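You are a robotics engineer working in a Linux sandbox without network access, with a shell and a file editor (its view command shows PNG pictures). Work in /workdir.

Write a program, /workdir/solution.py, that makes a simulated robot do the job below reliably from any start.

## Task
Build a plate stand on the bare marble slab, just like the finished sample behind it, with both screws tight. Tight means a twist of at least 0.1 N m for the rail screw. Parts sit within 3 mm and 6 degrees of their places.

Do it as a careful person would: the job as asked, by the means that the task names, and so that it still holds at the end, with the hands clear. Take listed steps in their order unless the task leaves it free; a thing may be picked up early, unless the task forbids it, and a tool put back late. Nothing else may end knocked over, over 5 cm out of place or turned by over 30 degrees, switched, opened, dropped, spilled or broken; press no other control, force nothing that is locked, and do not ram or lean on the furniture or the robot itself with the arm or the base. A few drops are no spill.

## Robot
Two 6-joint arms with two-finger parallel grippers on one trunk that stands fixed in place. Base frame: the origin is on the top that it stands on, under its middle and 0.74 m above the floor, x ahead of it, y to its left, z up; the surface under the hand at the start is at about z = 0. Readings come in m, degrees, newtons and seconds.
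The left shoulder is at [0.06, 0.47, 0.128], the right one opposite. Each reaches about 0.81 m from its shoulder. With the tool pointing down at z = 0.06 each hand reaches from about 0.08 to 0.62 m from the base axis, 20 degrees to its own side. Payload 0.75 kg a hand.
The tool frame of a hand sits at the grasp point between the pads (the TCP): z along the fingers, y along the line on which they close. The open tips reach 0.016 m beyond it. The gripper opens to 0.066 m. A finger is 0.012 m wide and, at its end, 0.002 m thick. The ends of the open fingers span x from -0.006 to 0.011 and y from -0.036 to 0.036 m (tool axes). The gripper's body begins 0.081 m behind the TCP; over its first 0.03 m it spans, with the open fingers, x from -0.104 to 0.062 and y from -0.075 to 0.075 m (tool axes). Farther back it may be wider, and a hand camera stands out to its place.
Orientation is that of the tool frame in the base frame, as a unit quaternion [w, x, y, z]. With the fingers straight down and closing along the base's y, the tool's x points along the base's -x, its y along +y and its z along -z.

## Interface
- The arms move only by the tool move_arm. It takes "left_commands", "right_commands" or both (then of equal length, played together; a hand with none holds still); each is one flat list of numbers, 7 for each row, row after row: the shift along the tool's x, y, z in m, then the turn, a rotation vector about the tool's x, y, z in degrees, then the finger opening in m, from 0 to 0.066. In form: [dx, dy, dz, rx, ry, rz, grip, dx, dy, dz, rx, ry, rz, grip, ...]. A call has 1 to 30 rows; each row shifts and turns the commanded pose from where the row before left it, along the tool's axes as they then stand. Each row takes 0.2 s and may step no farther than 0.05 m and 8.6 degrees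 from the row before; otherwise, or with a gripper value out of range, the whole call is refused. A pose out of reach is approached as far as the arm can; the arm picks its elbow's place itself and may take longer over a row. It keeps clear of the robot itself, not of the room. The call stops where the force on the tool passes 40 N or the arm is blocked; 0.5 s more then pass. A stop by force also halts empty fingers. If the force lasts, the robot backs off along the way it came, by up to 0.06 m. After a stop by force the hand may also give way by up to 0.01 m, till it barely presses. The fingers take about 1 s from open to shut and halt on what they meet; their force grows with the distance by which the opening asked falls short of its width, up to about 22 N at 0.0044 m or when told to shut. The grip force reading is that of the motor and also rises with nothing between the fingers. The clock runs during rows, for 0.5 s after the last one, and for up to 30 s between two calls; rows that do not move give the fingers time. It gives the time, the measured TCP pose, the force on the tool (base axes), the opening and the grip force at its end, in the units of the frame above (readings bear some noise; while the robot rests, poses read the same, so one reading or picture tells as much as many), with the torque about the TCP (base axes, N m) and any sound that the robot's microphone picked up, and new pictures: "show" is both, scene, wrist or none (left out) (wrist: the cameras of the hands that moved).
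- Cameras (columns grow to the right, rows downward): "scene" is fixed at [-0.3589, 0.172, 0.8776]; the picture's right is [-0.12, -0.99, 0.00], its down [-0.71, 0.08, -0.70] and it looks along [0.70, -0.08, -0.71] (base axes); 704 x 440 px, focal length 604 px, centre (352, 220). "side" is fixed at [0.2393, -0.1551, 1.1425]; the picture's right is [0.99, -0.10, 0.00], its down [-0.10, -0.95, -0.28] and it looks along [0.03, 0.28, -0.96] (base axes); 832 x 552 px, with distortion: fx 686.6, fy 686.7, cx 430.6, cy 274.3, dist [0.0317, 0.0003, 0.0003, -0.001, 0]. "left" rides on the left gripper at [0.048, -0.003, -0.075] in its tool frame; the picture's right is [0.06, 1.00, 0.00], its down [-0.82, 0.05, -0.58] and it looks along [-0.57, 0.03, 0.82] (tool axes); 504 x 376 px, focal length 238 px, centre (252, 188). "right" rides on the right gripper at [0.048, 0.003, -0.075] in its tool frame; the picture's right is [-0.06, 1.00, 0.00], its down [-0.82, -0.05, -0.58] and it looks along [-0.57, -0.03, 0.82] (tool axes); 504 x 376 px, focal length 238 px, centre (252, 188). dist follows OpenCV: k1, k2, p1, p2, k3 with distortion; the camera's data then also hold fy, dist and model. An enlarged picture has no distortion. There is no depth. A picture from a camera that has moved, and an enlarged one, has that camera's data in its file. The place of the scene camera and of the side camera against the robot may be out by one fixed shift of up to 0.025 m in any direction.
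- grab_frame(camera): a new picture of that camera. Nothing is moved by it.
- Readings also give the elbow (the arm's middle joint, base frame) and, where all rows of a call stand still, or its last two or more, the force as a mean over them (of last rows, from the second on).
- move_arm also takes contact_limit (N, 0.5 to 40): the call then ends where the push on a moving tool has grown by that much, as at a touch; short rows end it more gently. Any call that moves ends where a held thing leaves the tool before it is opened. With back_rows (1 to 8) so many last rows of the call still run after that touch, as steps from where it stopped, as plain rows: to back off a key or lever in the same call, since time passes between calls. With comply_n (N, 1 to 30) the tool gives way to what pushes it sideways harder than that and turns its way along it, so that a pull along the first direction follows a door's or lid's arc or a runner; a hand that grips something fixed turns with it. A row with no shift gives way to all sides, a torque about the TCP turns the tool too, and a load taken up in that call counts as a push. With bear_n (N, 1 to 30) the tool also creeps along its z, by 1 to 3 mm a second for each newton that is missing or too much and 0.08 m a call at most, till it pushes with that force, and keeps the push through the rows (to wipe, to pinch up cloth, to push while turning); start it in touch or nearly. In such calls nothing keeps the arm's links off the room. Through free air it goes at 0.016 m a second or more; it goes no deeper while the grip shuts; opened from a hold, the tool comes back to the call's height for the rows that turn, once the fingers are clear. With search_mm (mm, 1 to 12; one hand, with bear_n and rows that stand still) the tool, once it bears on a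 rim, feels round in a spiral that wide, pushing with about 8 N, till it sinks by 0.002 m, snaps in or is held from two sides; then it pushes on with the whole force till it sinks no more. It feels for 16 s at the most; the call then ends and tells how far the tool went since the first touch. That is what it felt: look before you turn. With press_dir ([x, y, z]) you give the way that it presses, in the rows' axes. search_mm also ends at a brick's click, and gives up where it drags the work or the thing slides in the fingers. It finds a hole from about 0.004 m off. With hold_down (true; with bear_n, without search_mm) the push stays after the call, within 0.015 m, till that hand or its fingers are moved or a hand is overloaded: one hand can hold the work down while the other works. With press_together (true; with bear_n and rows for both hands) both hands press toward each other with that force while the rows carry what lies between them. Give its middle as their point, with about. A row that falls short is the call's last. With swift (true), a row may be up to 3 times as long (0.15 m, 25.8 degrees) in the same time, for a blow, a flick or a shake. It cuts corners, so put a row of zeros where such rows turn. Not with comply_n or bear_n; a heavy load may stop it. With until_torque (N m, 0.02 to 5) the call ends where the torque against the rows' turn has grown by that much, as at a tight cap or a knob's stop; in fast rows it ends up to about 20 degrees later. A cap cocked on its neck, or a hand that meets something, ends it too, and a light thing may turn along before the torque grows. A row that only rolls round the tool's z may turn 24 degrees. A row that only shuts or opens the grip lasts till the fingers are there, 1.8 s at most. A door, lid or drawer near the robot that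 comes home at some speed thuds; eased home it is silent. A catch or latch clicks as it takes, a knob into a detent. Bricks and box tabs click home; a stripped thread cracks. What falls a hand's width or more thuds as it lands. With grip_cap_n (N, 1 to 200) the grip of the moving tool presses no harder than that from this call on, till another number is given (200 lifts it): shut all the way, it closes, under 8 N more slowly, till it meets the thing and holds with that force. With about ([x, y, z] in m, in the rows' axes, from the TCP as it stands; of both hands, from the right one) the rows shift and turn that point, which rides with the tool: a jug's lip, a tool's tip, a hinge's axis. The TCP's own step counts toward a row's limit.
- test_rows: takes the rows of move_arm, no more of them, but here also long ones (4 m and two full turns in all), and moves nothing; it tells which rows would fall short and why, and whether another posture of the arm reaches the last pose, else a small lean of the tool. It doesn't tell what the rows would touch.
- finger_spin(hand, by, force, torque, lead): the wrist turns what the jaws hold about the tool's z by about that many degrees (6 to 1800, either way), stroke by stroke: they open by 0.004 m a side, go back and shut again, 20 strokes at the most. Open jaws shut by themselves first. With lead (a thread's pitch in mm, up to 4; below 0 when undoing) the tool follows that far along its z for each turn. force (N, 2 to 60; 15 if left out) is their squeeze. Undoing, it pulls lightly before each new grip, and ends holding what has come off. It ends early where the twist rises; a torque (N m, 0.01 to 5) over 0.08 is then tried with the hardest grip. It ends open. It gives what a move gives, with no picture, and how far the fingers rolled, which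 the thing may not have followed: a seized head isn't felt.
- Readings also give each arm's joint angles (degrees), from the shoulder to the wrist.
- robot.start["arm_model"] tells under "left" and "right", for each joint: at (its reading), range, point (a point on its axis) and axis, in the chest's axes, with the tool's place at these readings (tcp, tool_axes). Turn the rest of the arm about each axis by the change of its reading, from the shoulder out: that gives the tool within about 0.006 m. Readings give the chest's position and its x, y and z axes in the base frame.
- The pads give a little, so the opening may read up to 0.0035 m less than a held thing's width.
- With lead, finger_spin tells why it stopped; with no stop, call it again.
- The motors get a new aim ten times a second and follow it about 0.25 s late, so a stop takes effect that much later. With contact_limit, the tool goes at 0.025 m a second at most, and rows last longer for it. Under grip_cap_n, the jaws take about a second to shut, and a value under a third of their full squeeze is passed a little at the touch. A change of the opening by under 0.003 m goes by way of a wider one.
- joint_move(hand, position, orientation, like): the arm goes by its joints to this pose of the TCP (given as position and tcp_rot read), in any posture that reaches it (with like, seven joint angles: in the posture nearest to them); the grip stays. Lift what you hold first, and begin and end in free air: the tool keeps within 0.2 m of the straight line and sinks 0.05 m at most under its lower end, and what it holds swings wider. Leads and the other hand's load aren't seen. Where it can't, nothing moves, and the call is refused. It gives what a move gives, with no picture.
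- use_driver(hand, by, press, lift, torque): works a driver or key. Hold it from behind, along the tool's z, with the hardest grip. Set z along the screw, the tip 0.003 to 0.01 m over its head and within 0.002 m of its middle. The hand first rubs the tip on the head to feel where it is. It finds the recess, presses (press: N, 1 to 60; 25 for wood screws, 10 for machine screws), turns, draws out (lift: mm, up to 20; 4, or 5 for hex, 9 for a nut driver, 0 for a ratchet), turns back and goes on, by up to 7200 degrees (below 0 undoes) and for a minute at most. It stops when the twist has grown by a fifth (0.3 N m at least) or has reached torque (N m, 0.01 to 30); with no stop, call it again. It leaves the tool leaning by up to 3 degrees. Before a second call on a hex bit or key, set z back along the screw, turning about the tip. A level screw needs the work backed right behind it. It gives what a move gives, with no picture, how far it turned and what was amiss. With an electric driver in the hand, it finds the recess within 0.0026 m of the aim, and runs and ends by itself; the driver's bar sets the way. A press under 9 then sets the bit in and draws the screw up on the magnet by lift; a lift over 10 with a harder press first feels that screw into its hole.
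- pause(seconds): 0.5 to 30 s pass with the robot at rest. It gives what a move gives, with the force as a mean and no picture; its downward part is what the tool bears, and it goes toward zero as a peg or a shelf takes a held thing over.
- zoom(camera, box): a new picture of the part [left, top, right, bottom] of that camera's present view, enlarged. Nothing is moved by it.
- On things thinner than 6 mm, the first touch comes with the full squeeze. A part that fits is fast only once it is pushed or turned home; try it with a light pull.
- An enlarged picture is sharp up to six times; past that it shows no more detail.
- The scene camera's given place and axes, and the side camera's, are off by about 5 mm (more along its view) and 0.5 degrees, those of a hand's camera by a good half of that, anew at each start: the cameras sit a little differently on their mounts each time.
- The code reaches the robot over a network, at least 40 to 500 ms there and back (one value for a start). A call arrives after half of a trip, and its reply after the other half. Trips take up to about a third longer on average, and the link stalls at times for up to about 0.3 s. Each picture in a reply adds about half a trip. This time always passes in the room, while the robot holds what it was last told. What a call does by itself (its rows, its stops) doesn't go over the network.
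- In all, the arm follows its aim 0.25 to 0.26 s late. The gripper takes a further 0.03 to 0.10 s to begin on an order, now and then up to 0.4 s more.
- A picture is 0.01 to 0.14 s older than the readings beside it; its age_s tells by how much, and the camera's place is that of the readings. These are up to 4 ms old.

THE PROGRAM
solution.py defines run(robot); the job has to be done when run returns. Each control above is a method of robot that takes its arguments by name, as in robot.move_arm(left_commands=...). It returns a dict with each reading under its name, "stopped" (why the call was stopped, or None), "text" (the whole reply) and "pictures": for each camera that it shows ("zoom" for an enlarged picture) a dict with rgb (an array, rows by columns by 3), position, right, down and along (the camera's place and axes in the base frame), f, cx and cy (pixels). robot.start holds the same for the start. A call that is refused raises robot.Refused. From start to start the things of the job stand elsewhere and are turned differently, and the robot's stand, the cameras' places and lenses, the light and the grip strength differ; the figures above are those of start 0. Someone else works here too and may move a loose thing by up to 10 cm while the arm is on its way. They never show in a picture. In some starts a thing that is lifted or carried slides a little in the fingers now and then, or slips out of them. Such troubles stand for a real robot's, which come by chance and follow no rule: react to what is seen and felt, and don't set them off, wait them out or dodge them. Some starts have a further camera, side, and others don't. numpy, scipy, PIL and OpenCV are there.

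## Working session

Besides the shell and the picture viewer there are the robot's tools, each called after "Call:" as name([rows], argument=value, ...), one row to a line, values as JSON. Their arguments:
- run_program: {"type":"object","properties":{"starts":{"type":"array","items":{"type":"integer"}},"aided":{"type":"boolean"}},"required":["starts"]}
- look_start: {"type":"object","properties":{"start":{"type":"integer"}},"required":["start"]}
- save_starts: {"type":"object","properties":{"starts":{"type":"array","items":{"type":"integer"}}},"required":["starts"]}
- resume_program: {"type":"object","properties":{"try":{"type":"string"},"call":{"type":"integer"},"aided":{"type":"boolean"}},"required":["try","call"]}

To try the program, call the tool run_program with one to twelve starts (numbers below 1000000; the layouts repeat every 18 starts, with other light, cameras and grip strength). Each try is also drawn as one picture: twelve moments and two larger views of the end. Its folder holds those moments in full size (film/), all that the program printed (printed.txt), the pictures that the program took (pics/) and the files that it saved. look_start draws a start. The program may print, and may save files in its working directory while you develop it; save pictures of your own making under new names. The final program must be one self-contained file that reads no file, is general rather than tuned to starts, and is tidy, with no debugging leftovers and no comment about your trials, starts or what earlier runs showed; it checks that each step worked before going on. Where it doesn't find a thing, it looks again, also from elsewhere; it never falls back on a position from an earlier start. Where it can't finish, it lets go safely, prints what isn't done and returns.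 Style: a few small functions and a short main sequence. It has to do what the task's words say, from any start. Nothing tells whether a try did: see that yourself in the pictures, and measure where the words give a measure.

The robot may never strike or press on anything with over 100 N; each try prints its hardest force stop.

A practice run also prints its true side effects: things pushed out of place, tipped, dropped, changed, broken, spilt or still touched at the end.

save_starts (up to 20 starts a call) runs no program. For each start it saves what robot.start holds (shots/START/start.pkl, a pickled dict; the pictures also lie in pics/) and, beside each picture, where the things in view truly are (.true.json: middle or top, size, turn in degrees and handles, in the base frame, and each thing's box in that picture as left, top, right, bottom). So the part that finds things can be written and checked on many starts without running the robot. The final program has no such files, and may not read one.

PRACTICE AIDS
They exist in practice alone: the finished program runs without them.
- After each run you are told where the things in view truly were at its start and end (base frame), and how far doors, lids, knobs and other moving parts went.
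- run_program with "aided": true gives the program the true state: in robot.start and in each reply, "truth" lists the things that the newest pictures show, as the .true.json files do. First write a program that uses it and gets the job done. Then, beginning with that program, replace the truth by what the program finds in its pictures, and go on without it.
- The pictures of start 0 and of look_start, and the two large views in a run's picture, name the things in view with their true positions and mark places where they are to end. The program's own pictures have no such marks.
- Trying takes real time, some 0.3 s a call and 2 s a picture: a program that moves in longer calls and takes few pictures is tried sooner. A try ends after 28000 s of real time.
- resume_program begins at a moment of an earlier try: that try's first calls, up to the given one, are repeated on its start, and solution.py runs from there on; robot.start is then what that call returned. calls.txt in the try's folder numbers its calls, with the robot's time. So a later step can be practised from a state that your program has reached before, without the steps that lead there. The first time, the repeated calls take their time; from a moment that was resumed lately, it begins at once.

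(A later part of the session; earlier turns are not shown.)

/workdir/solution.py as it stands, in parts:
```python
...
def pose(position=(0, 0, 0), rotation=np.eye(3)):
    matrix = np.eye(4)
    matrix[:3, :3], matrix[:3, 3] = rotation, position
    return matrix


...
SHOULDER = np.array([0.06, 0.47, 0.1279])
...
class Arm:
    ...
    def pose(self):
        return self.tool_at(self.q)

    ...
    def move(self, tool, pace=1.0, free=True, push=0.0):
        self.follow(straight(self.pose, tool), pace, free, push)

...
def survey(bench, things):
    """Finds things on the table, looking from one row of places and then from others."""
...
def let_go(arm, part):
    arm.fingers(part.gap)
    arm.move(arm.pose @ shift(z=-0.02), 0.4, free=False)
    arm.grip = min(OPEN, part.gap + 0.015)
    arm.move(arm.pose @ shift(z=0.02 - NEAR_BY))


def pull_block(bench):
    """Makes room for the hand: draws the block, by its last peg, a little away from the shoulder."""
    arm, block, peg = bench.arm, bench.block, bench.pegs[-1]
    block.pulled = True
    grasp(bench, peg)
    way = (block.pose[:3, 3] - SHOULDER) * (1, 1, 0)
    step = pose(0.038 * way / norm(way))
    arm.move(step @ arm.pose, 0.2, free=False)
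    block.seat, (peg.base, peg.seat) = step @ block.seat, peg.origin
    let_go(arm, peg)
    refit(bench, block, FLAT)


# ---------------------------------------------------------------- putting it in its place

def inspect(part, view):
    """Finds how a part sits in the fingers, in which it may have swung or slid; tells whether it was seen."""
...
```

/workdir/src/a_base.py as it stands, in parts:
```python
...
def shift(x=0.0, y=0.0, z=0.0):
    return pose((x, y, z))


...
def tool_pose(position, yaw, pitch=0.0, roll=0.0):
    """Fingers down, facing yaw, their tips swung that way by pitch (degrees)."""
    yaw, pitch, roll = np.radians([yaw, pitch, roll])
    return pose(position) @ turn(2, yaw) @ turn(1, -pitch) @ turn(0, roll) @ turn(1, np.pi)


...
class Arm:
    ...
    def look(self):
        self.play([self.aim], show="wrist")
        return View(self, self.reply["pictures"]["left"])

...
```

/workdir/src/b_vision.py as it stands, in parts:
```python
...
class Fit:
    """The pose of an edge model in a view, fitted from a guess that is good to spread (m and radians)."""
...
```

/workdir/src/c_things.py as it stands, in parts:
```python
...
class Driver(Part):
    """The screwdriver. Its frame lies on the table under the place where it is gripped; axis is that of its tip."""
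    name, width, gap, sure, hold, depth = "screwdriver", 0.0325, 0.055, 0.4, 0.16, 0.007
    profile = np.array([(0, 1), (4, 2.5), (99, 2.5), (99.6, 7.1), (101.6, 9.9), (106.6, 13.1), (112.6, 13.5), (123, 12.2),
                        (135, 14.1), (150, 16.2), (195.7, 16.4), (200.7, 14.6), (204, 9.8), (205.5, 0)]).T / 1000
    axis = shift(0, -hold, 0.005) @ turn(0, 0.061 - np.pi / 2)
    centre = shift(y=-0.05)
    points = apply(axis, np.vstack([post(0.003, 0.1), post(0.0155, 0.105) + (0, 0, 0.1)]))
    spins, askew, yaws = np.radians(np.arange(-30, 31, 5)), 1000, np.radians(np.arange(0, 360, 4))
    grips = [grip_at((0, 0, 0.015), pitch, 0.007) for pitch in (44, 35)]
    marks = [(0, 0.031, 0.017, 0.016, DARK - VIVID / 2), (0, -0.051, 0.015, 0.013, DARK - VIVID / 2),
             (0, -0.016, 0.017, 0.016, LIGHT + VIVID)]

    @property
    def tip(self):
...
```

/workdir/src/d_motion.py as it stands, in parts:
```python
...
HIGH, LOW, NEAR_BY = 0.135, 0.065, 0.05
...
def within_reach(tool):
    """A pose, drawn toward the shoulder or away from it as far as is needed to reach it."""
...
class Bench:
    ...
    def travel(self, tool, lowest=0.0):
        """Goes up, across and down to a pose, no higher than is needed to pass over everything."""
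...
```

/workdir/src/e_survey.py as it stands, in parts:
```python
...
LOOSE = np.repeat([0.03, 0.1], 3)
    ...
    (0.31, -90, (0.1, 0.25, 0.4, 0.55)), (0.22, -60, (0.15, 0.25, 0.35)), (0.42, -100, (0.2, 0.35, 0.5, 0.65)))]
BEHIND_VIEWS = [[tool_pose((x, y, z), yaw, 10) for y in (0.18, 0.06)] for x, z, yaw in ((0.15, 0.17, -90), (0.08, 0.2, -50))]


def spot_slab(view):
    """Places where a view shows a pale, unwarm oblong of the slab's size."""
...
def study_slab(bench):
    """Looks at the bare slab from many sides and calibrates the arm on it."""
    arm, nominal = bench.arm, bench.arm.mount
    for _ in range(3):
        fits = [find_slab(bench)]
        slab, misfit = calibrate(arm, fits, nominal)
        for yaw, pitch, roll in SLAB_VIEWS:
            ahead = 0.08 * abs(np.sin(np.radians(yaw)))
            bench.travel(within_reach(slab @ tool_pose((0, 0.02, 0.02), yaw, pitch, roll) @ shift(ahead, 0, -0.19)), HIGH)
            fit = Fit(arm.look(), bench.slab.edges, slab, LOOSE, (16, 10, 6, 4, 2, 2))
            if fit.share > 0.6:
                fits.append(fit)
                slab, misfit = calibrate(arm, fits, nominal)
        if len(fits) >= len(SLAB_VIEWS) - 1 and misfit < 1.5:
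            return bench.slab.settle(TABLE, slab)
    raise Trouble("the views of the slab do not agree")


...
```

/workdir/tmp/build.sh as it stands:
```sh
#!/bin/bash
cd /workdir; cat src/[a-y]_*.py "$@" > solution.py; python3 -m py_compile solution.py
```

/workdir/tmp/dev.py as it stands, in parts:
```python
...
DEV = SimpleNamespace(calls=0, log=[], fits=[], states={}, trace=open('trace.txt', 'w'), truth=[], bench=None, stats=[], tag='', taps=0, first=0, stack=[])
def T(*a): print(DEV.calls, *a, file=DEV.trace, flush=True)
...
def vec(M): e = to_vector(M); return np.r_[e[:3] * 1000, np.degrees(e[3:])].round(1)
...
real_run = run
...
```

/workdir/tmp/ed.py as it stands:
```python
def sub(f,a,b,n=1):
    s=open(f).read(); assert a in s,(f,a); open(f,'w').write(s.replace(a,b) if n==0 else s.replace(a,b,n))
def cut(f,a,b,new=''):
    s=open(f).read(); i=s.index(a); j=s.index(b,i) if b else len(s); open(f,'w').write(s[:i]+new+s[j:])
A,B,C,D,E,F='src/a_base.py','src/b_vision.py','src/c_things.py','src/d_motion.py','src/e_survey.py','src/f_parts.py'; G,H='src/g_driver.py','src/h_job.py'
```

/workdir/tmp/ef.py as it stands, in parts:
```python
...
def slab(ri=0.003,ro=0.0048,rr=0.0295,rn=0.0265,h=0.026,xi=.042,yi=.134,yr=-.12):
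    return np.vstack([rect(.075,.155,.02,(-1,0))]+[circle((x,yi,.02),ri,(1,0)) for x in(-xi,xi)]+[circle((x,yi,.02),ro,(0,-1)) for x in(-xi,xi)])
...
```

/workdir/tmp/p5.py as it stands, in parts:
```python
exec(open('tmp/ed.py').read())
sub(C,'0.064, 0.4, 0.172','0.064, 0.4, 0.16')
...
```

```bash
cd /workdir; head -60 runs/051_start9/trace.txt | cut -c1-190; grep -n -B6 -A12 TROUBLE runs/051_start9/trace.txt | cut -c1-170; grep -E 'hv|lower|to \[' runs/052_start17/trace.txt | head -70 | cut -c1-120
```

```text
0 === mount peg 10
1    ! test_rows left hand would fall short: row 10, 11, 12 (row 10: the arm would meet the robot's body; short by 0.005 m and 0.0 degrees; no clear posture reaches the last pose from here) 
2    ! test_rows left hand would fall short: row 11, 12 (row 11: the arm would meet the robot's body; short by 0.025 m and 0.0 degrees; no clear posture reaches the last pose from here) F No
3    ! test_rows left hand would fall short: row 11, 12 (row 11: the arm would meet the robot's body; short by 0.025 m and 0.0 degrees; no clear posture reaches the last pose from here) F No
4    ! test_rows left hand would fall short: row 10, 11, 12 (row 10: the arm would meet the robot's body; short by 0.005 m and 0.0 degrees; no clear posture reaches the last pose from here) 
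5    ! test_rows left hand would fall short: row 9, 10, 11, 12 (row 9: the arm would meet the robot's body; short by 0.009 m and 0.0 degrees; no clear posture reaches the last pose from here
6    ! test_rows left hand would fall short: row 9, 10, 11 (row 9: the arm would meet the robot's body; short by 0.007 m and 0.0 degrees; no clear posture reaches the last pose from here) F 
7    ! test_rows left hand would fall short: row 10, 11 (row 10: the arm would meet the robot's body; short by 0.024 m and 0.0 degrees; no clear posture reaches the last pose from here) F No
8    ! test_rows left hand would fall short: row 10, 11 (row 10: the arm would meet the robot's body; short by 0.022 m and 0.0 degrees; no clear posture reaches the last pose from here) F No
9    ! test_rows left hand would fall short: row 8, 10, 11 (row 8: the arm would meet the robot's body; short by 0.005 m and 1.0 degrees; no clear posture reaches the last pose from here) F 
10    ! test_rows left hand would fall short: row 11, 12 (row 11: the arm would meet the robot's body; short by 0.025 m and 0.0 degrees; no clear posture reaches the last pose from here) F N
11    ! test_rows left hand would fall short: row 12, 13, 14 (row 12: the arm would meet the robot's body; short by 0.009 m and 1.0 degrees; no clear posture reaches the last pose from here)
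12    ! test_rows left hand would fall short: row 11, 13, 14 (row 11: the arm would meet the robot's body; short by 0.005 m and 1.0 degrees; no clear posture reaches the last pose from here)
13    ! test_rows left hand would fall short: row 10, 11 (row 10: the arm would meet the robot's body; short by 0.024 m and 0.0 degrees; no clear posture reaches the last pose from here) F N
14    ! test_rows left hand would fall short: row 13, 14 (row 13: the arm would meet the robot's body; short by 0.024 m and 0.0 degrees; no clear posture reaches the last pose from here) F N
15    ! test_rows left hand would fall short: row 9, 10, 11 (row 9: the arm would meet the robot's body; short by 0.01 m and 2.0 degrees; no clear posture reaches the last pose from here) F 
16    ! test_rows left hand would fall short: row 13, 14, 15 (row 13: the arm would meet the robot's body; short by 0.023 m and 0.0 degrees; no clear posture reaches the last pose from here)
17    ! test_rows left hand would fall short: row 13, 14, 15 (row 13: the arm would meet the robot's body; short by 0.026 m and 1.0 degrees; no clear posture reaches the last pose from here)
18    ! test_rows left hand would fall short: row 14, 15, 16 (row 14: the arm would meet the robot's body; short by 0.025 m and 1.0 degrees; no clear posture reaches the last pose from here)
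19    ! test_rows left hand would fall short: row 13, 14, 15 (row 13: the arm would meet the robot's body; short by 0.025 m and 1.0 degrees; no clear posture reaches the last pose from here)
20    ! test_rows left hand would fall short: row 13, 14, 15 (row 13: the arm would meet the robot's body; short by 0.026 m and 0.0 degrees; no clear posture reaches the last pose from here)
21    ! test_rows left hand would fall short: row 14, 15, 16 (row 14: the arm would meet the robot's body; short by 0.025 m and 1.0 degrees; no clear posture reaches the last pose from here)
22    ! test_rows left hand would fall short: row 14, 15, 16 (row 14: the arm would meet the robot's body; short by 0.024 m and 0.0 degrees; no clear posture reaches the last pose from here)
23    ! test_rows left hand would fall short: row 11, 12, 13 (row 11: the arm would meet the robot's body; short by 0.024 m and 0.0 degrees; no clear posture reaches the last pose from here)
24    ! test_rows left hand would fall short: row 14, 15, 16 (row 14: the arm would meet the robot's body; short by 0.023 m and 0.0 degrees; no clear posture reaches the last pose from here)
25    ! test_rows left hand would fall short: row 11, 12, 13 (row 11: the arm would meet the robot's body; short by 0.024 m and 0.0 degrees; no clear posture reaches the last pose from here)
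26    ! test_rows left hand would fall short: row 11, 12, 13, 14 (row 11: the arm would meet the robot's body; short by 0.02 m and 11.0 degrees; no clear posture reaches the last pose from h
27    ! test_rows left hand would fall short: row 12, 13, 14 (row 12: the arm would meet the robot's body; short by 0.024 m and 0.0 degrees; no clear posture reaches the last pose from here)
28    ! test_rows left hand would fall short: row 12, 13, 14, 15 (row 12: the arm would meet the robot's body; short by 0.009 m and 5.0 degrees; no clear posture reaches the last pose from h
29    ! test_rows left hand would fall short: row 13, 14, 15 (row 13: the arm would meet the robot's body; short by 0.027 m and 0.0 degrees; no clear posture reaches the last pose from here)
30    ! test_rows left hand would fall short: row 13, 14, 15 (row 13: the arm would meet the robot's body; short by 0.026 m and 0.0 degrees; no clear posture reaches the last pose from here)
31    ! test_rows left hand would fall short: row 12, 13, 14 (row 12: the arm would meet the robot's body; short by 0.025 m and 0.0 degrees; no clear posture reaches the last pose from here)
32    ! test_rows left hand would fall short: row 10, 11, 12, 13, 14, 15 (row 10: the arm would meet the robot's body; short by 0.009 m and 1.0 degrees; no clear posture reaches the last pos
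33    ! test_rows left hand would fall short: row 13, 14 (row 13: the arm would meet the robot's body; short by 0.024 m and 0.0 degrees; no clear posture reaches the last pose from here) F N
34    ! test_rows left hand would fall short: row 12, 13, 14, 15 (row 12: the arm would meet the robot's body; short by 0.006 m and 2.0 degrees; no clear posture reaches the last pose from h
35    ! test_rows left hand would fall short: row 11, 12 (row 11: the arm would meet the robot's body; short by 0.025 m and 0.0 degrees; no clear posture reaches the last pose from here) F N
36    ! test_rows left hand would fall short: row 13, 14, 15 (row 13: the arm would meet the robot's body; short by 0.024 m and 0.0 degrees; no clear posture reaches the last pose from here)
37    ! test_rows left hand would fall short: row 10, 11, 12 (row 10: the arm would meet the robot's body; short by 0.01 m and 3.0 degrees; no clear posture reaches the last pose from here) 
38    ! test_rows left hand would fall short: row 13, 14, 15 (row 13: the arm would meet the robot's body; short by 0.024 m and 0.0 degrees; no clear posture reaches the last pose from here)
39    ! test_rows left hand would fall short: row 11, 12, 13 (row 11: the arm would meet the robot's body; short by 0.025 m and 0.0 degrees; no clear posture reaches the last pose from here)
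40    ! test_rows left hand would fall short: row 10, 11, 12 (row 10: the arm would meet the robot's body; short by 0.004 m and 1.0 degrees; no clear posture reaches the last pose from here)
41    ! test_rows left hand would fall short: row 10, 11, 12, 13, 14 (row 10: the arm would meet the robot's body; short by 0.014 m and 8.0 degrees; no clear posture reaches the last pose fr
42    ! test_rows left hand would fall short: row 11, 12, 13, 14 (row 11: the arm would meet the robot's body; short by 0.006 m and 2.0 degrees; no clear posture reaches the last pose from h
43    ! test_rows left hand would fall short: row 11, 12, 13 (row 11: the arm would meet the robot's body; short by 0.009 m and 1.0 degrees; no clear posture reaches the last pose from here)
44    ! test_rows left hand would fall short: row 12, 13, 14 (row 12: the arm would meet the robot's body; short by 0.024 m and 0.0 degrees; no clear posture reaches the last pose from here)
45    ! test_rows left hand would fall short: row 11, 12 (row 11: the arm would meet the robot's body; short by 0.025 m and 0.0 degrees; no clear posture reaches the last pose from here) F N
46    ! test_rows left hand would fall short: row 11, 12 (row 11: the arm would meet the robot's body; short by 0.025 m and 0.0 degrees; no clear posture reaches the last pose from here) F N
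47    ! test_rows left hand would fall short: row 9, 10, 11, 12, 13 (row 9: the arm would meet the robot's body; short by 0.016 m and 2.0 degrees; no clear posture reaches the last pose from
48    ! test_rows left hand would fall short: row 9, 10, 11, 12 (row 9: the arm would meet the robot's body; short by 0.003 m and 1.0 degrees; no clear posture reaches the last pose from her
49    ! test_rows left hand would fall short: row 11, 12, 13, 14, 15 (row 11: the arm would meet the robot's body; short by 0.011 m and 6.0 degrees; no clear posture reaches the last pose fr
50    ! test_rows left hand would fall short: row 12, 13, 14 (row 12: the arm would meet the robot's body; short by 0.012 m and 4.0 degrees; no clear posture reaches the last pose from here)
51    ! test_rows left hand would fall short: row 13, 14, 15 (row 13: the arm would meet the robot's body; short by 0.005 m and 2.0 degrees; no clear posture reaches the last pose from here)
52    ! test_rows left hand would fall short: row 12, 13, 14 (row 12: the arm would meet the robot's body; short by 0.02 m and 0.0 degrees; no clear posture reaches the last pose from here) 
53    ! test_rows left hand would fall short: row 14, 15, 16 (row 14: the arm would meet the robot's body; short by 0.023 m and 0.0 degrees; no clear posture reaches the last pose from here)
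54    ! test_rows left hand would fall short: row 12, 13, 14, 15 (row 12: the arm would meet the robot's body; short by 0.004 m and 2.0 degrees; no clear posture reaches the last pose from h
55    ! test_rows left hand would fall short: row 13, 14, 15 (row 13: the arm would meet the robot's body; short by 0.025 m and 0.0 degrees; no clear posture reaches the last pose from here)
56    ! test_rows left hand would fall short: row 10, 11, 12, 13, 14, 15 (row 10: the arm would meet the robot's body; short by 0.012 m and 6.0 degrees; no clear posture reaches the last pos
57    ! test_rows left hand would fall short: row 10, 11, 12 (row 10: the arm would meet the robot's body; short by 0.009 m and 2.0 degrees; no clear posture reaches the last pose from here)
58    ! test_rows left hand would fall short: row 13, 14, 15 (row 13: the arm would meet the robot's body; short by 0.024 m and 0.0 degrees; no clear posture reaches the last pose from here)
59    ! test_rows left hand would fall short: row 14, 15, 16 (row 14: the arm would meet the robot's body; short by 0.023 m and 0.0 degrees; no clear posture reaches the last pose from here)
71-70    ! test_rows left hand would fall short: row 12, 13, 14, 15 (row 12: the arm would meet the robot's body; short by 0.012 m and 7.0 degrees; no clear posture reach
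72-71    ! test_rows left hand would fall short: row 12, 13, 14 (row 12: the arm would meet the robot's body; short by 0.027 m and 2.0 degrees; no clear posture reaches t
73-71 === pull_block
74-72    grip [2] spin 0 q [ 84.1  -9.4 135.5   0.   53.8  -4.6]
75-75    refit block #0 114 0.75 [-0.4  0.3  1.2  0.2  0.2  0.3]
76-75    sight peg 34 0.79 [-24.  -71.9   6.4   0.1  -0.2  -0. ] true [ 76. 221.] z[ 6. 71.] tilt 0 yaw 91.0
77:84 TROUBLE in refit : the block is not where it was
78-88 === mount peg 10
79-97 survey block [115.7 264.8   4.9]
80-98    grip [2] spin 0 q [ 79.5 -33.2 154.5   0.   58.7  -5.7]
81-101    refit block #0 249 0.76 [ 0.1 -0.5  0.7 -0.3 -0.1  0.1]
82-101    sight peg 32 0.74 [-24.2  72.2   7.   -0.1   0.3   0. ] true [ 78. 332.] z[ 6. 71.] tilt 0 yaw 94.0
83-106    holding op 8.4 33.0
84-110    refit rail #0 54 0.92 [-0.2  0.5  0.2 -0.  -0.  -0.2]
85-110    in hand True #0 17 0.81 [ 0.2  0.9 -0.3  0.5 -0.1 -0. ] [ 4.   0.2 48. ] true [208.   4.] z[ 60. 125.] tilt 1 yaw 105.0
86-111      hv [ 0.  0. 20.] at [-0.4 -0.  20.4] F [1.9, -6.2, 1.2] op 8.4
87-112      to [ 0. -0. 10.] at [-0.2  0.7 10.9] F [0.5, -2.7, 3.4] op 8.4
88-113      to [0.  0.  4.5] at [0.2 0.3 7.6] F [-2.3, 7.4, 1.4] op 8.4
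89-113    lower True 7.6
13      hv [-0.  0. 20.] at [ 1.8  0.2 21.5] F [10.6, -14.0, 1.5] op 8.6
14      hv [ 0.1 -0.  28. ] at [ 1.3  0.5 33.5] F [-7.4, 11.3, -2.9] op 8.6
15      hv [-0.  0. 20.] at [ 1.  -1.6 25.1] F [4.6, -5.8, 2.4] op 8.6
16      hv [ 0.1 -0.  28. ] at [ 1.4  1.4 30. ] F [-5.8, 8.7, -3.9] op 8.6
17      hv [-0.  0. 20.] at [ 0.6 -0.8 20.7] F [8.2, -10.9, 1.7] op 8.6
18      hv [ 0.1 -0.  28. ] at [-0.  0. 28.] F [-6.6, 9.8, -2.8] op 8.6
19      hv [-0.  0. 20.] at [ 1.5 -0.3 23.7] F [3.7, -4.3, 0.4] op 8.6
20      hv [ 0.1 -0.  28. ] at [ 1.3 -0.2 29.4] F [-7.6, 9.6, -2.5] op 8.6
21      hv [-0.  0. 20.] at [-0.2 -1.4 19.7] F [10.6, -12.6, 1.8] op 8.6
22      hv [ 0.1 -0.  28. ] at [-0.1 -0.5 26.5] F [-0.3, 0.9, -3.1] op 8.6
23      hv [-0.  0. 20.] at [-0.2 -0.4 19.1] F [10.6, -14.0, 0.8] op 8.6
24      to [-0.  0. 10.] at [ 0.6 -0.5 14.4] F [7.2, -9.1, 1.6] op 8.6
24    lower False 14.4
27      hv [-0. -0. 20.] at [ 0.8  0.  18.5] F [10.8, -14.1, 0.8] op 8.6
28      hv [ 0.1 -0.  28. ] at [ 2.  -1.1 32.5] F [2.0, -3.2, -1.7] op 8.6
29      hv [-0. -0. 20.] at [ 0.7 -0.6 20.2] F [9.7, -13.2, 1.6] op 8.6
30      hv [ 0.1 -0.  28. ] at [ 0.8 -1.  27.6] F [-1.7, 3.1, 0.4] op 8.6
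31      hv [-0. -0. 20.] at [ 0.2 -0.2 19. ] F [10.9, -14.1, 2.3] op 8.6
32      to [-0. -0. 10.] at [ 1.1 -1.5 14.2] F [8.5, -11.2, 5.0] op 8.6
32    lower False 14.2
35      hv [ 0.  -0.4 20. ] at [ 0.   0.2 19.2] F [7.0, -10.1, 0.2] op 8.6
36      to [ 0.  -0.4 10. ] at [ 0.5 -0.5 14.3] F [7.9, -11.8, 2.2] op 8.6
36    lower False 14.3
39      hv [ 0.3  0.4 20. ] at [-0.1  0.6 17.9] F [9.5, -13.9, 1.4] op 8.6
40      to [ 0.3  0.4 10. ] at [0.2 0.3 8. ] F [7.0, -9.2, 2.1] op 8.6
41      to [0.3 0.4 4.5] at [0.1 0.3 2.9] F [0.5, -1.3, 0.8] op 8.6
42      to [ 0.3  0.4 -1. ] at [ 0.8 -1.6  0.2] F [4.9, -6.5, 11.2] op 8.6
42    lower True 0.2
59      hv [ 0. -0. 20.] at [ 0.7  0.9 19. ] F [8.2, -9.3, 1.6] op 8.6
60      hv [ 0.1 -0.  28. ] at [ 0.2  1.  28. ] F [5.8, -7.0, -1.1] op 8.6
61      hv [ 0. -0. 20.] at [ 0.  -1.3 20.7] F [0.2, -0.3, 3.4] op 8.6
62      hv [ 0.1 -0.  28. ] at [-1.4  0.1 26.8] F [-4.5, 5.8, -3.7] op 8.6
63      hv [ 0. -0. 20.] at [ 2.4  1.1 19.6] F [0.8, -1.1, 2.9] op 8.6
64      hv [ 0.1 -0.  28. ] at [ 0.4  1.6 27.1] F [2.4, -2.7, -3.4] op 8.6
65      hv [ 0. -0. 20.] at [ 0.1  0.5 19.2] F [0.1, -1.8, 2.7] op 8.6
66      to [-0. -0. 10.] at [ 1.5 -1.4 13.8] F [-0.4, 1.5, 3.2] op 8.6
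66    lower False 13.8
69      hv [ 0.  0. 20.] at [-0.1 -0.6 20.3] F [-1.5, 2.6, 2.2] op 8.6
70      to [-0.  0. 10.] at [-0.1  0.2  9.7] F [-0.9, 0.3, 2.1] op 8.6
71      to [0.  0.  4.5] at [ 0.1 -0.2  7.3] F [7.3, -7.9, 0.7] op 8.6
72      to [-0.  0. -1.] at [0.3 0.  0.5] F [0.7, -1.3, 4.1] op 8.6
72    lower True 0.5
89      hv [-0.  0. 20.] at [-0.1 -0.  18.9] F [0.1, -0.1, 3.0] op 8.6
90      to [-0.  0. 10.] at [-0.1  0.8  8.9] F [-2.6, 3.6, 1.1] op 8.6
91      to [-0.   0.   4.5] at [0.1 0.2 5. ] F [4.8, -5.6, -2.3] op 8.6
92      to [-0.  0. -1.] at [ 0.4 -0.3  2.4] F [7.0, -9.5, 1.4] op 8.6
92    lower True 2.4
109      hv [ 0.  0. 20.] at [-0.2  0.2 21.1] F [0.4, 0.3, 2.5] op 8.6
110      to [ 0. -0. 10.] at [ 0.4  0.4 10.6] F [0.4, 0.7, 2.9] op 8.6
111      to [ 0.  -0.   4.5] at [-0.   0.4  3.7] F [-1.0, 1.5, 0.4] op 8.6
112      to [ 0. -0. -1.] at [ 0.3  0.1 -0.1] F [-0.2, -1.2, 5.4] op 8.6
112    lower True -0.1
130      hv [-0. -0. 20.] at [ 2.5 -0.1 19.9] F [5.8, -12.5, 0.7] op 8.6
131      hv [ 0. -0. 28.] at [ 0.9 -0.2 26.7] F [1.7, -4.1, -3.3] op 8.6
132      hv [-0. -0. 20.] at [ 0.8 -0.1 22.4] F [5.6, -12.6, 1.3] op 8.6
133      hv [ 0. -0. 28.] at [ 1.3 -0.6 29.3] F [0.4, -2.4, -3.3] op 8.6
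134      hv [-0. -0. 20.] at [ 1.4 -0.8 20.7] F [1.8, -3.2, 2.4] op 8.6
135      hv [ 0. -0. 28.] at [ 0.3  0.3 27.9] F [0.8, -2.2, -3.3] op 8.6
136      hv [-0. -0. 20.] at [ 1.  -0.2 20.6] F [-0.6, 1.5, 2.2] op 8.6
137      hv [ 0. -0. 28.] at [ 0.8 -0.9 29.8] F [4.6, -9.4, -0.8] op 8.6
138      hv [-0. -0. 20.] at [ 0.5  0.9 18.9] F [-2.2, 4.4, 0.3] op 8.6
139      to [ 0. -0. 10.] at [0.3 0.1 9.6] F [0.0, -0.1, 3.1] op 8.6
140      to [-0.  -0.   4.5] at [-0.3  0.4  2.4] F [-2.8, 3.9, 0.8] op 8.6
141      to [-0. -0. -1.] at [-0.4  0.3 -0.1] F [-0.2, 1.6, 2.4] op 8.6
141    lower True -0.1
160      hv [-0. -0. 20.] at [ 1.2 -1.1 23.6] F [1.3, -2.4, 0.2] op 8.6
161      hv [ 0. -0. 28.] at [ 1.8 -1.2 34.5] F [-0.9, 2.1, -2.7] op 8.6
162      hv [-0. -0. 20.] at [ 0.3  0.2 19.9] F [0.3, -1.0, 2.4] op 8.6
163      to [-0. -0. 10.] at [ 1.2 -1.  13.8] F [-1.2, 2.5, 6.9] op 8.6
163    lower False 13.8
```

View /workdir/runs/051_start9/film.png

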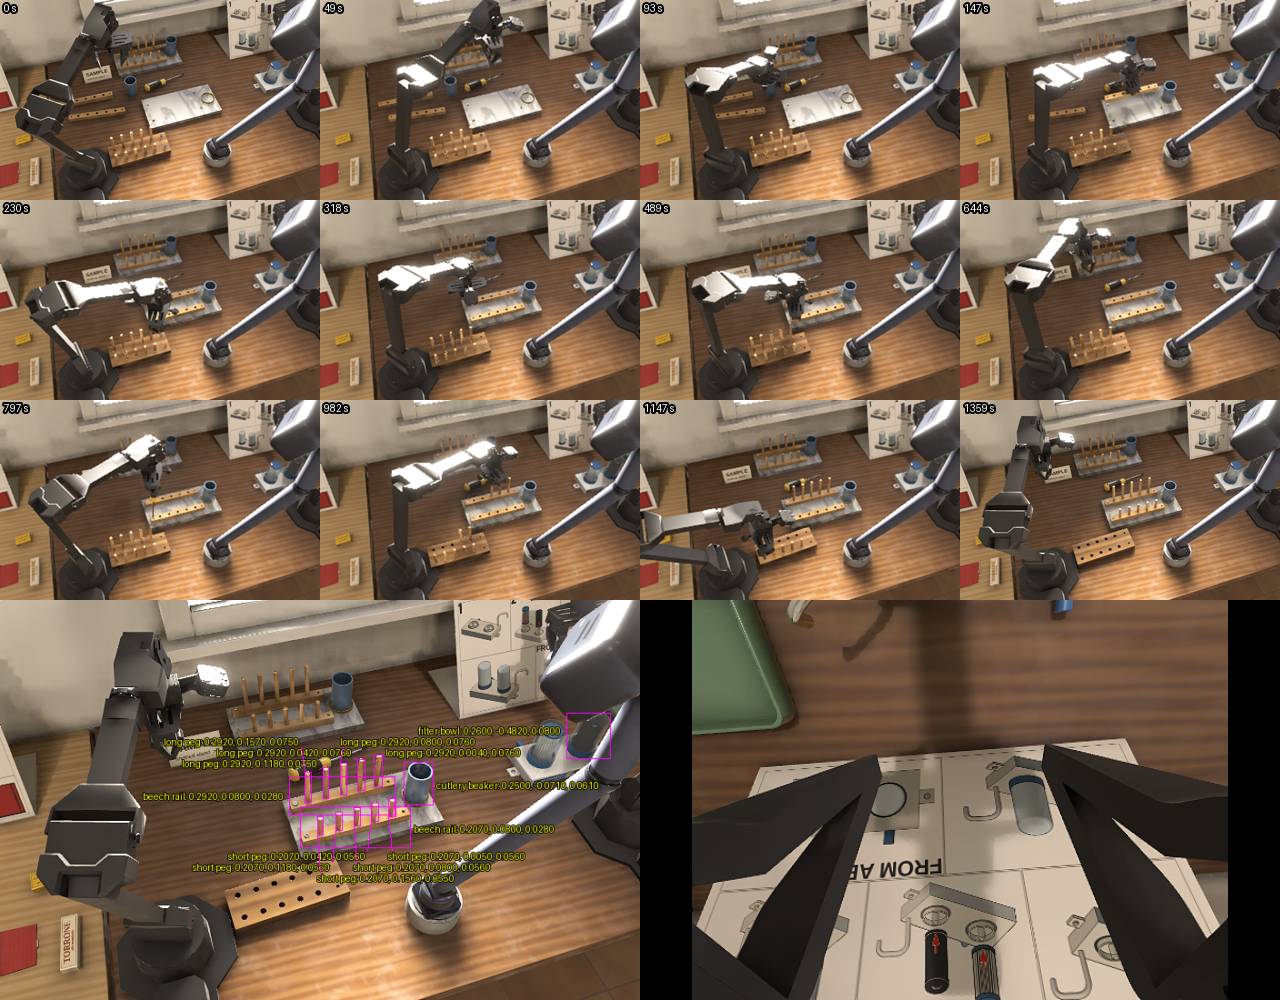

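```bash
cd /workdir; python3 - <<'E'
exec(open('tmp/ed.py').read())
cut(F,'''    way = (block.pose[:3, 3] - SHOULDER) * (1, 1, 0)''','''

# ---------------------------------------------------------------- putting''','''    way = (block.pose[:3, 3] - SHOULDER) * (1, 1, 0)
    arm.move(pose(0.038 * way / norm(way)) @ arm.pose, 0.2, free=False)
    block.base, (peg.base, peg.seat) = None, peg.origin
    let_go(arm, peg)
    survey(bench, [block])
''')
E
tmp/build.sh; awk 'length>120{print FILENAME": "FNR": "length}' src/*.py; python3 -m pyflakes solution.py 2>&1 | head; python3 - <<'E'
import re,collections
s=open('/workdir/solution.py').read()
names=collections.Counter(re.findall(r'[A-Za-z_]\w+',s))
print([n for n in re.findall(r'def (\w+)',s)+re.findall(r'\b([A-Z][A-Z_]{2,})\b',s) if names[n]<2])
E
grep -E 'in hand|refit|hv|to \[' runs/049_start8/trace.txt | head -20 | cut -c1-150; cat runs/050_start15/trace.txt | cut -c1-150
```

```text
src/c_things.py: 152: 122
src/e_survey.py: 10: 125
src/e_survey.py: 65: 122
python3.13: No module named pyflakes
['run', 'INTER_LINEAR', 'WARP_INVERSE_MAP', 'BORDER_CONSTANT']
4    refit beaker #0 104 0.67 [ 0.6 -0.6  0.8  0.1 -0.1 -0. ]
6    refit beaker #0 94 0.61 [-0.3  0.3  0.7  0.1 -0.1 -0. ]
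15    refit slab #0 38 0.79 [-0.6  0.4  0.4 -0.1 -0.1 -0.1]
15    in hand True #11 64 0.57 [ 0.3 -1.1 -3.8 -1.5 -0.2 -0. ] [32.2  0.3 45.8] true [ 350. -121.] z[ 39. 126.] tilt 2 yaw -3.0
16      hv [ 0.  0. 13.] at [-0.1  0.8 10. ] F [-5.3, 13.4, -3.1] op 48.4
17      hv [ 0. -0. 21.] at [-1.6 -0.  20.7] F [2.6, -5.8, -4.0] op 48.4
18      hv [ 0.  0. 13.] at [-0.5  0.7  8.1] F [-3.9, 9.3, -1.8] op 48.4
19      hv [ 0. -0. 21.] at [-0.7 -1.4 20.4] F [0.0, -1.9, -6.3] op 48.4
20      hv [ 0.  0. 13.] at [ 0.5 -1.2 16.7] F [6.6, -14.9, -0.8] op 48.4
21      hv [ 0. -0. 21.] at [ 0.3 -0.5 23.8] F [2.8, -5.9, -2.9] op 48.4
22      hv [ 0.  0. 13.] at [-0.7  0.2 13.2] F [-1.8, 2.2, 0.2] op 48.4
23      to [ 0. -0.  3.] at [-0.5  0.7  2.2] F [-0.1, -1.6, 2.5] op 48.4
24      to [ 0.  0. -1.] at [ 0.3 -0.8 -0.4] F [1.3, -3.0, 6.9] op 48.4
28    refit slab #0 55 0.90 [ 0.4 -0.2  0.2 -0.1 -0.   0.1]
33    refit rail #0 155 0.92 [-0.6  0.   0.7 -0.1 -0.   0.2]
35    refit rail #0 151 0.90 [-0.2 -0.1  0.6  0.1 -0.  -0.1]
43    refit slab #0 65 0.72 [ 0.1 -0.1 -0.  -0.  -0.   0.1]
46    refit slab #0 35 0.92 [-0.1 -0.2 -0.  -0.  -0.  -0.1]
46    in hand True #0 124 0.84 [ 0.1 -0.  -0.1 -0.2 -0.   0.1] [ 8.4  0.1 19.5] true [392.  30.] z[52. 73.] tilt 0 yaw -90.0
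47      hv [ 0.  0. 19.] at [ 0.1  0.9 17.1] F [1.9, -1.1, 1.1] op 21.6
0 === mount rail 2
1    grip [0] spin 180 q [ 64.5  -5.7 141.3  16.2  39.  -69.6]
4    refit rail #0 131 0.78 [ 0.5 -1.5  0.3  0.   0.   0. ]
6    refit rail #0 149 0.88 [ 0.  -0.3  0.4 -0.   0.  -0.2]
11    holding op 21.5 33.0
15    refit slab #0 73 0.92 [-0.2  0.4  0.1 -0.  -0.  -0. ]
18    refit slab #0 12 0.67 [ 0.1 -0.1  0.  -0.   0.  -0. ]
18    in hand True #0 129 0.86 [-0.  -0.   0.1  0.1 -0.   0.3] [ 8.3 -0.  21.1] true [308.  30.] z[51. 73.] tilt 0 yaw 90.0
19      hv [ 0.  0. 19.] at [ 1.7 -0.2 18.7] F [1.8, -0.3, 2.3] op 21.5
20      hv [ 0. -0. 27.] at [-1.1  0.8 26.3] F [-0.7, -0.2, -5.0] op 21.5
21      hv [ 0.  0. 19.] at [ 0.9 -0.5 18.7] F [0.7, -2.4, 2.4] op 21.5
22      hv [ 0. -0. 27.] at [-0.6 -0.2 25.7] F [-0.6, 0.1, -5.7] op 21.5
23      hv [ 0.  0. 19.] at [ 0.2  0.5 18. ] F [0.2, -1.2, 1.7] op 21.5
24      to [0. 0. 9.] at [-0.   0.6  8.3] F [0.9, -1.9, 2.2] op 21.5
25    in hand True #0 131 0.87 [ 0.  -0.1 -0.1 -0.2 -0.  -0. ] [ 8.2 -0.  21.2] true [308.  30.] z[25. 46.] tilt 0 yaw 90.0
26      to [-0.  0.  4.] at [ 0.2 -0.   4.6] F [-1.3, 2.7, 1.6] op 21.5
27      to [ 0.  0. -1.] at [ 0.  -0.2  0.1] F [1.5, -1.3, 9.4] op 21.5
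27    lower True 0.1
32    refit slab #0 161 0.88 [-0.  -0.2  0.3  0.   0.   0.1]
32    sight rail 203 0.86 [-0.2 -0.4  0.2 -0.  -0.1  0. ] true [308.  30.] z[18. 38.] tilt 0 yaw 90.0
```

```bash
cd /workdir; python3 - <<'E'
exec(open('tmp/ed.py').read())
cut(C,'    profile = np.array([(0, 1)','    axis = shift(0, -hold','''    profile = np.array([(0, 1), (4, 2.5), (99, 2.5), (99.6, 7.1), (101.6, 9.9), (106.6, 13.1), (112.6, 13.5),
                        (123, 12.2), (135, 14.1), (150, 16.2), (195.7, 16.4), (200.7, 14.6), (204, 9.8),
                        (205.5, 0)]).T / 1000
''')
sub(E,'''BEHIND_VIEWS = [[tool_pose((x, y, z), yaw, 10) for y in (0.18, 0.06)] for x, z, yaw in ((0.15, 0.17, -90), (0.08, 0.2, -50))]''',
'''BEHIND_VIEWS = [[tool_pose((x, y, z), yaw, 10) for y in (0.18, 0.06)] for x, z, yaw in (
    (0.15, 0.17, -90), (0.08, 0.2, -50))]''')
sub(E,'''            ahead = 0.08 * abs(np.sin(np.radians(yaw)))
            bench.travel(within_reach(slab @ tool_pose((0, 0.02, 0.02), yaw, pitch, roll) @ shift(ahead, 0, -0.19)), HIGH)
''','''            away = shift(0.08 * abs(np.sin(np.radians(yaw))), 0, -0.19)
            bench.travel(within_reach(slab @ tool_pose((0, 0.02, 0.02), yaw, pitch, roll) @ away), HIGH)
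''')
E
cat > tmp/e18.py <<'E'
def experiment(robot):
    real_run(robot); b = DEV.bench
    if not b or not all(p.placed for p in b.parts): return
    for place, yaw in (((0.3, 0.17, 0.26), -90), ((0.24, 0.14, 0.26), -60), ((0.36, 0.2, 0.26), -110)):
        b.travel(tool_pose(place, yaw), HIGH); view = b.arm.look()
        fits = [Fit(view, b.slab.edges, guess, LOOSE, (16, 16, 10, 6, 4, 2, 2)) for guess in spot_slab(view)]
        T('SLAB', *['%d %.2f %s' % (f.count, f.share, vec(inv(b.slab.pose) @ f.pose)) for f in fits])
E
tmp/build.sh tmp/dev.py tmp/e18.py; awk 'length>120{print FILENAME": "FNR": "length}' src/*.py
```

```text
(no output)
```

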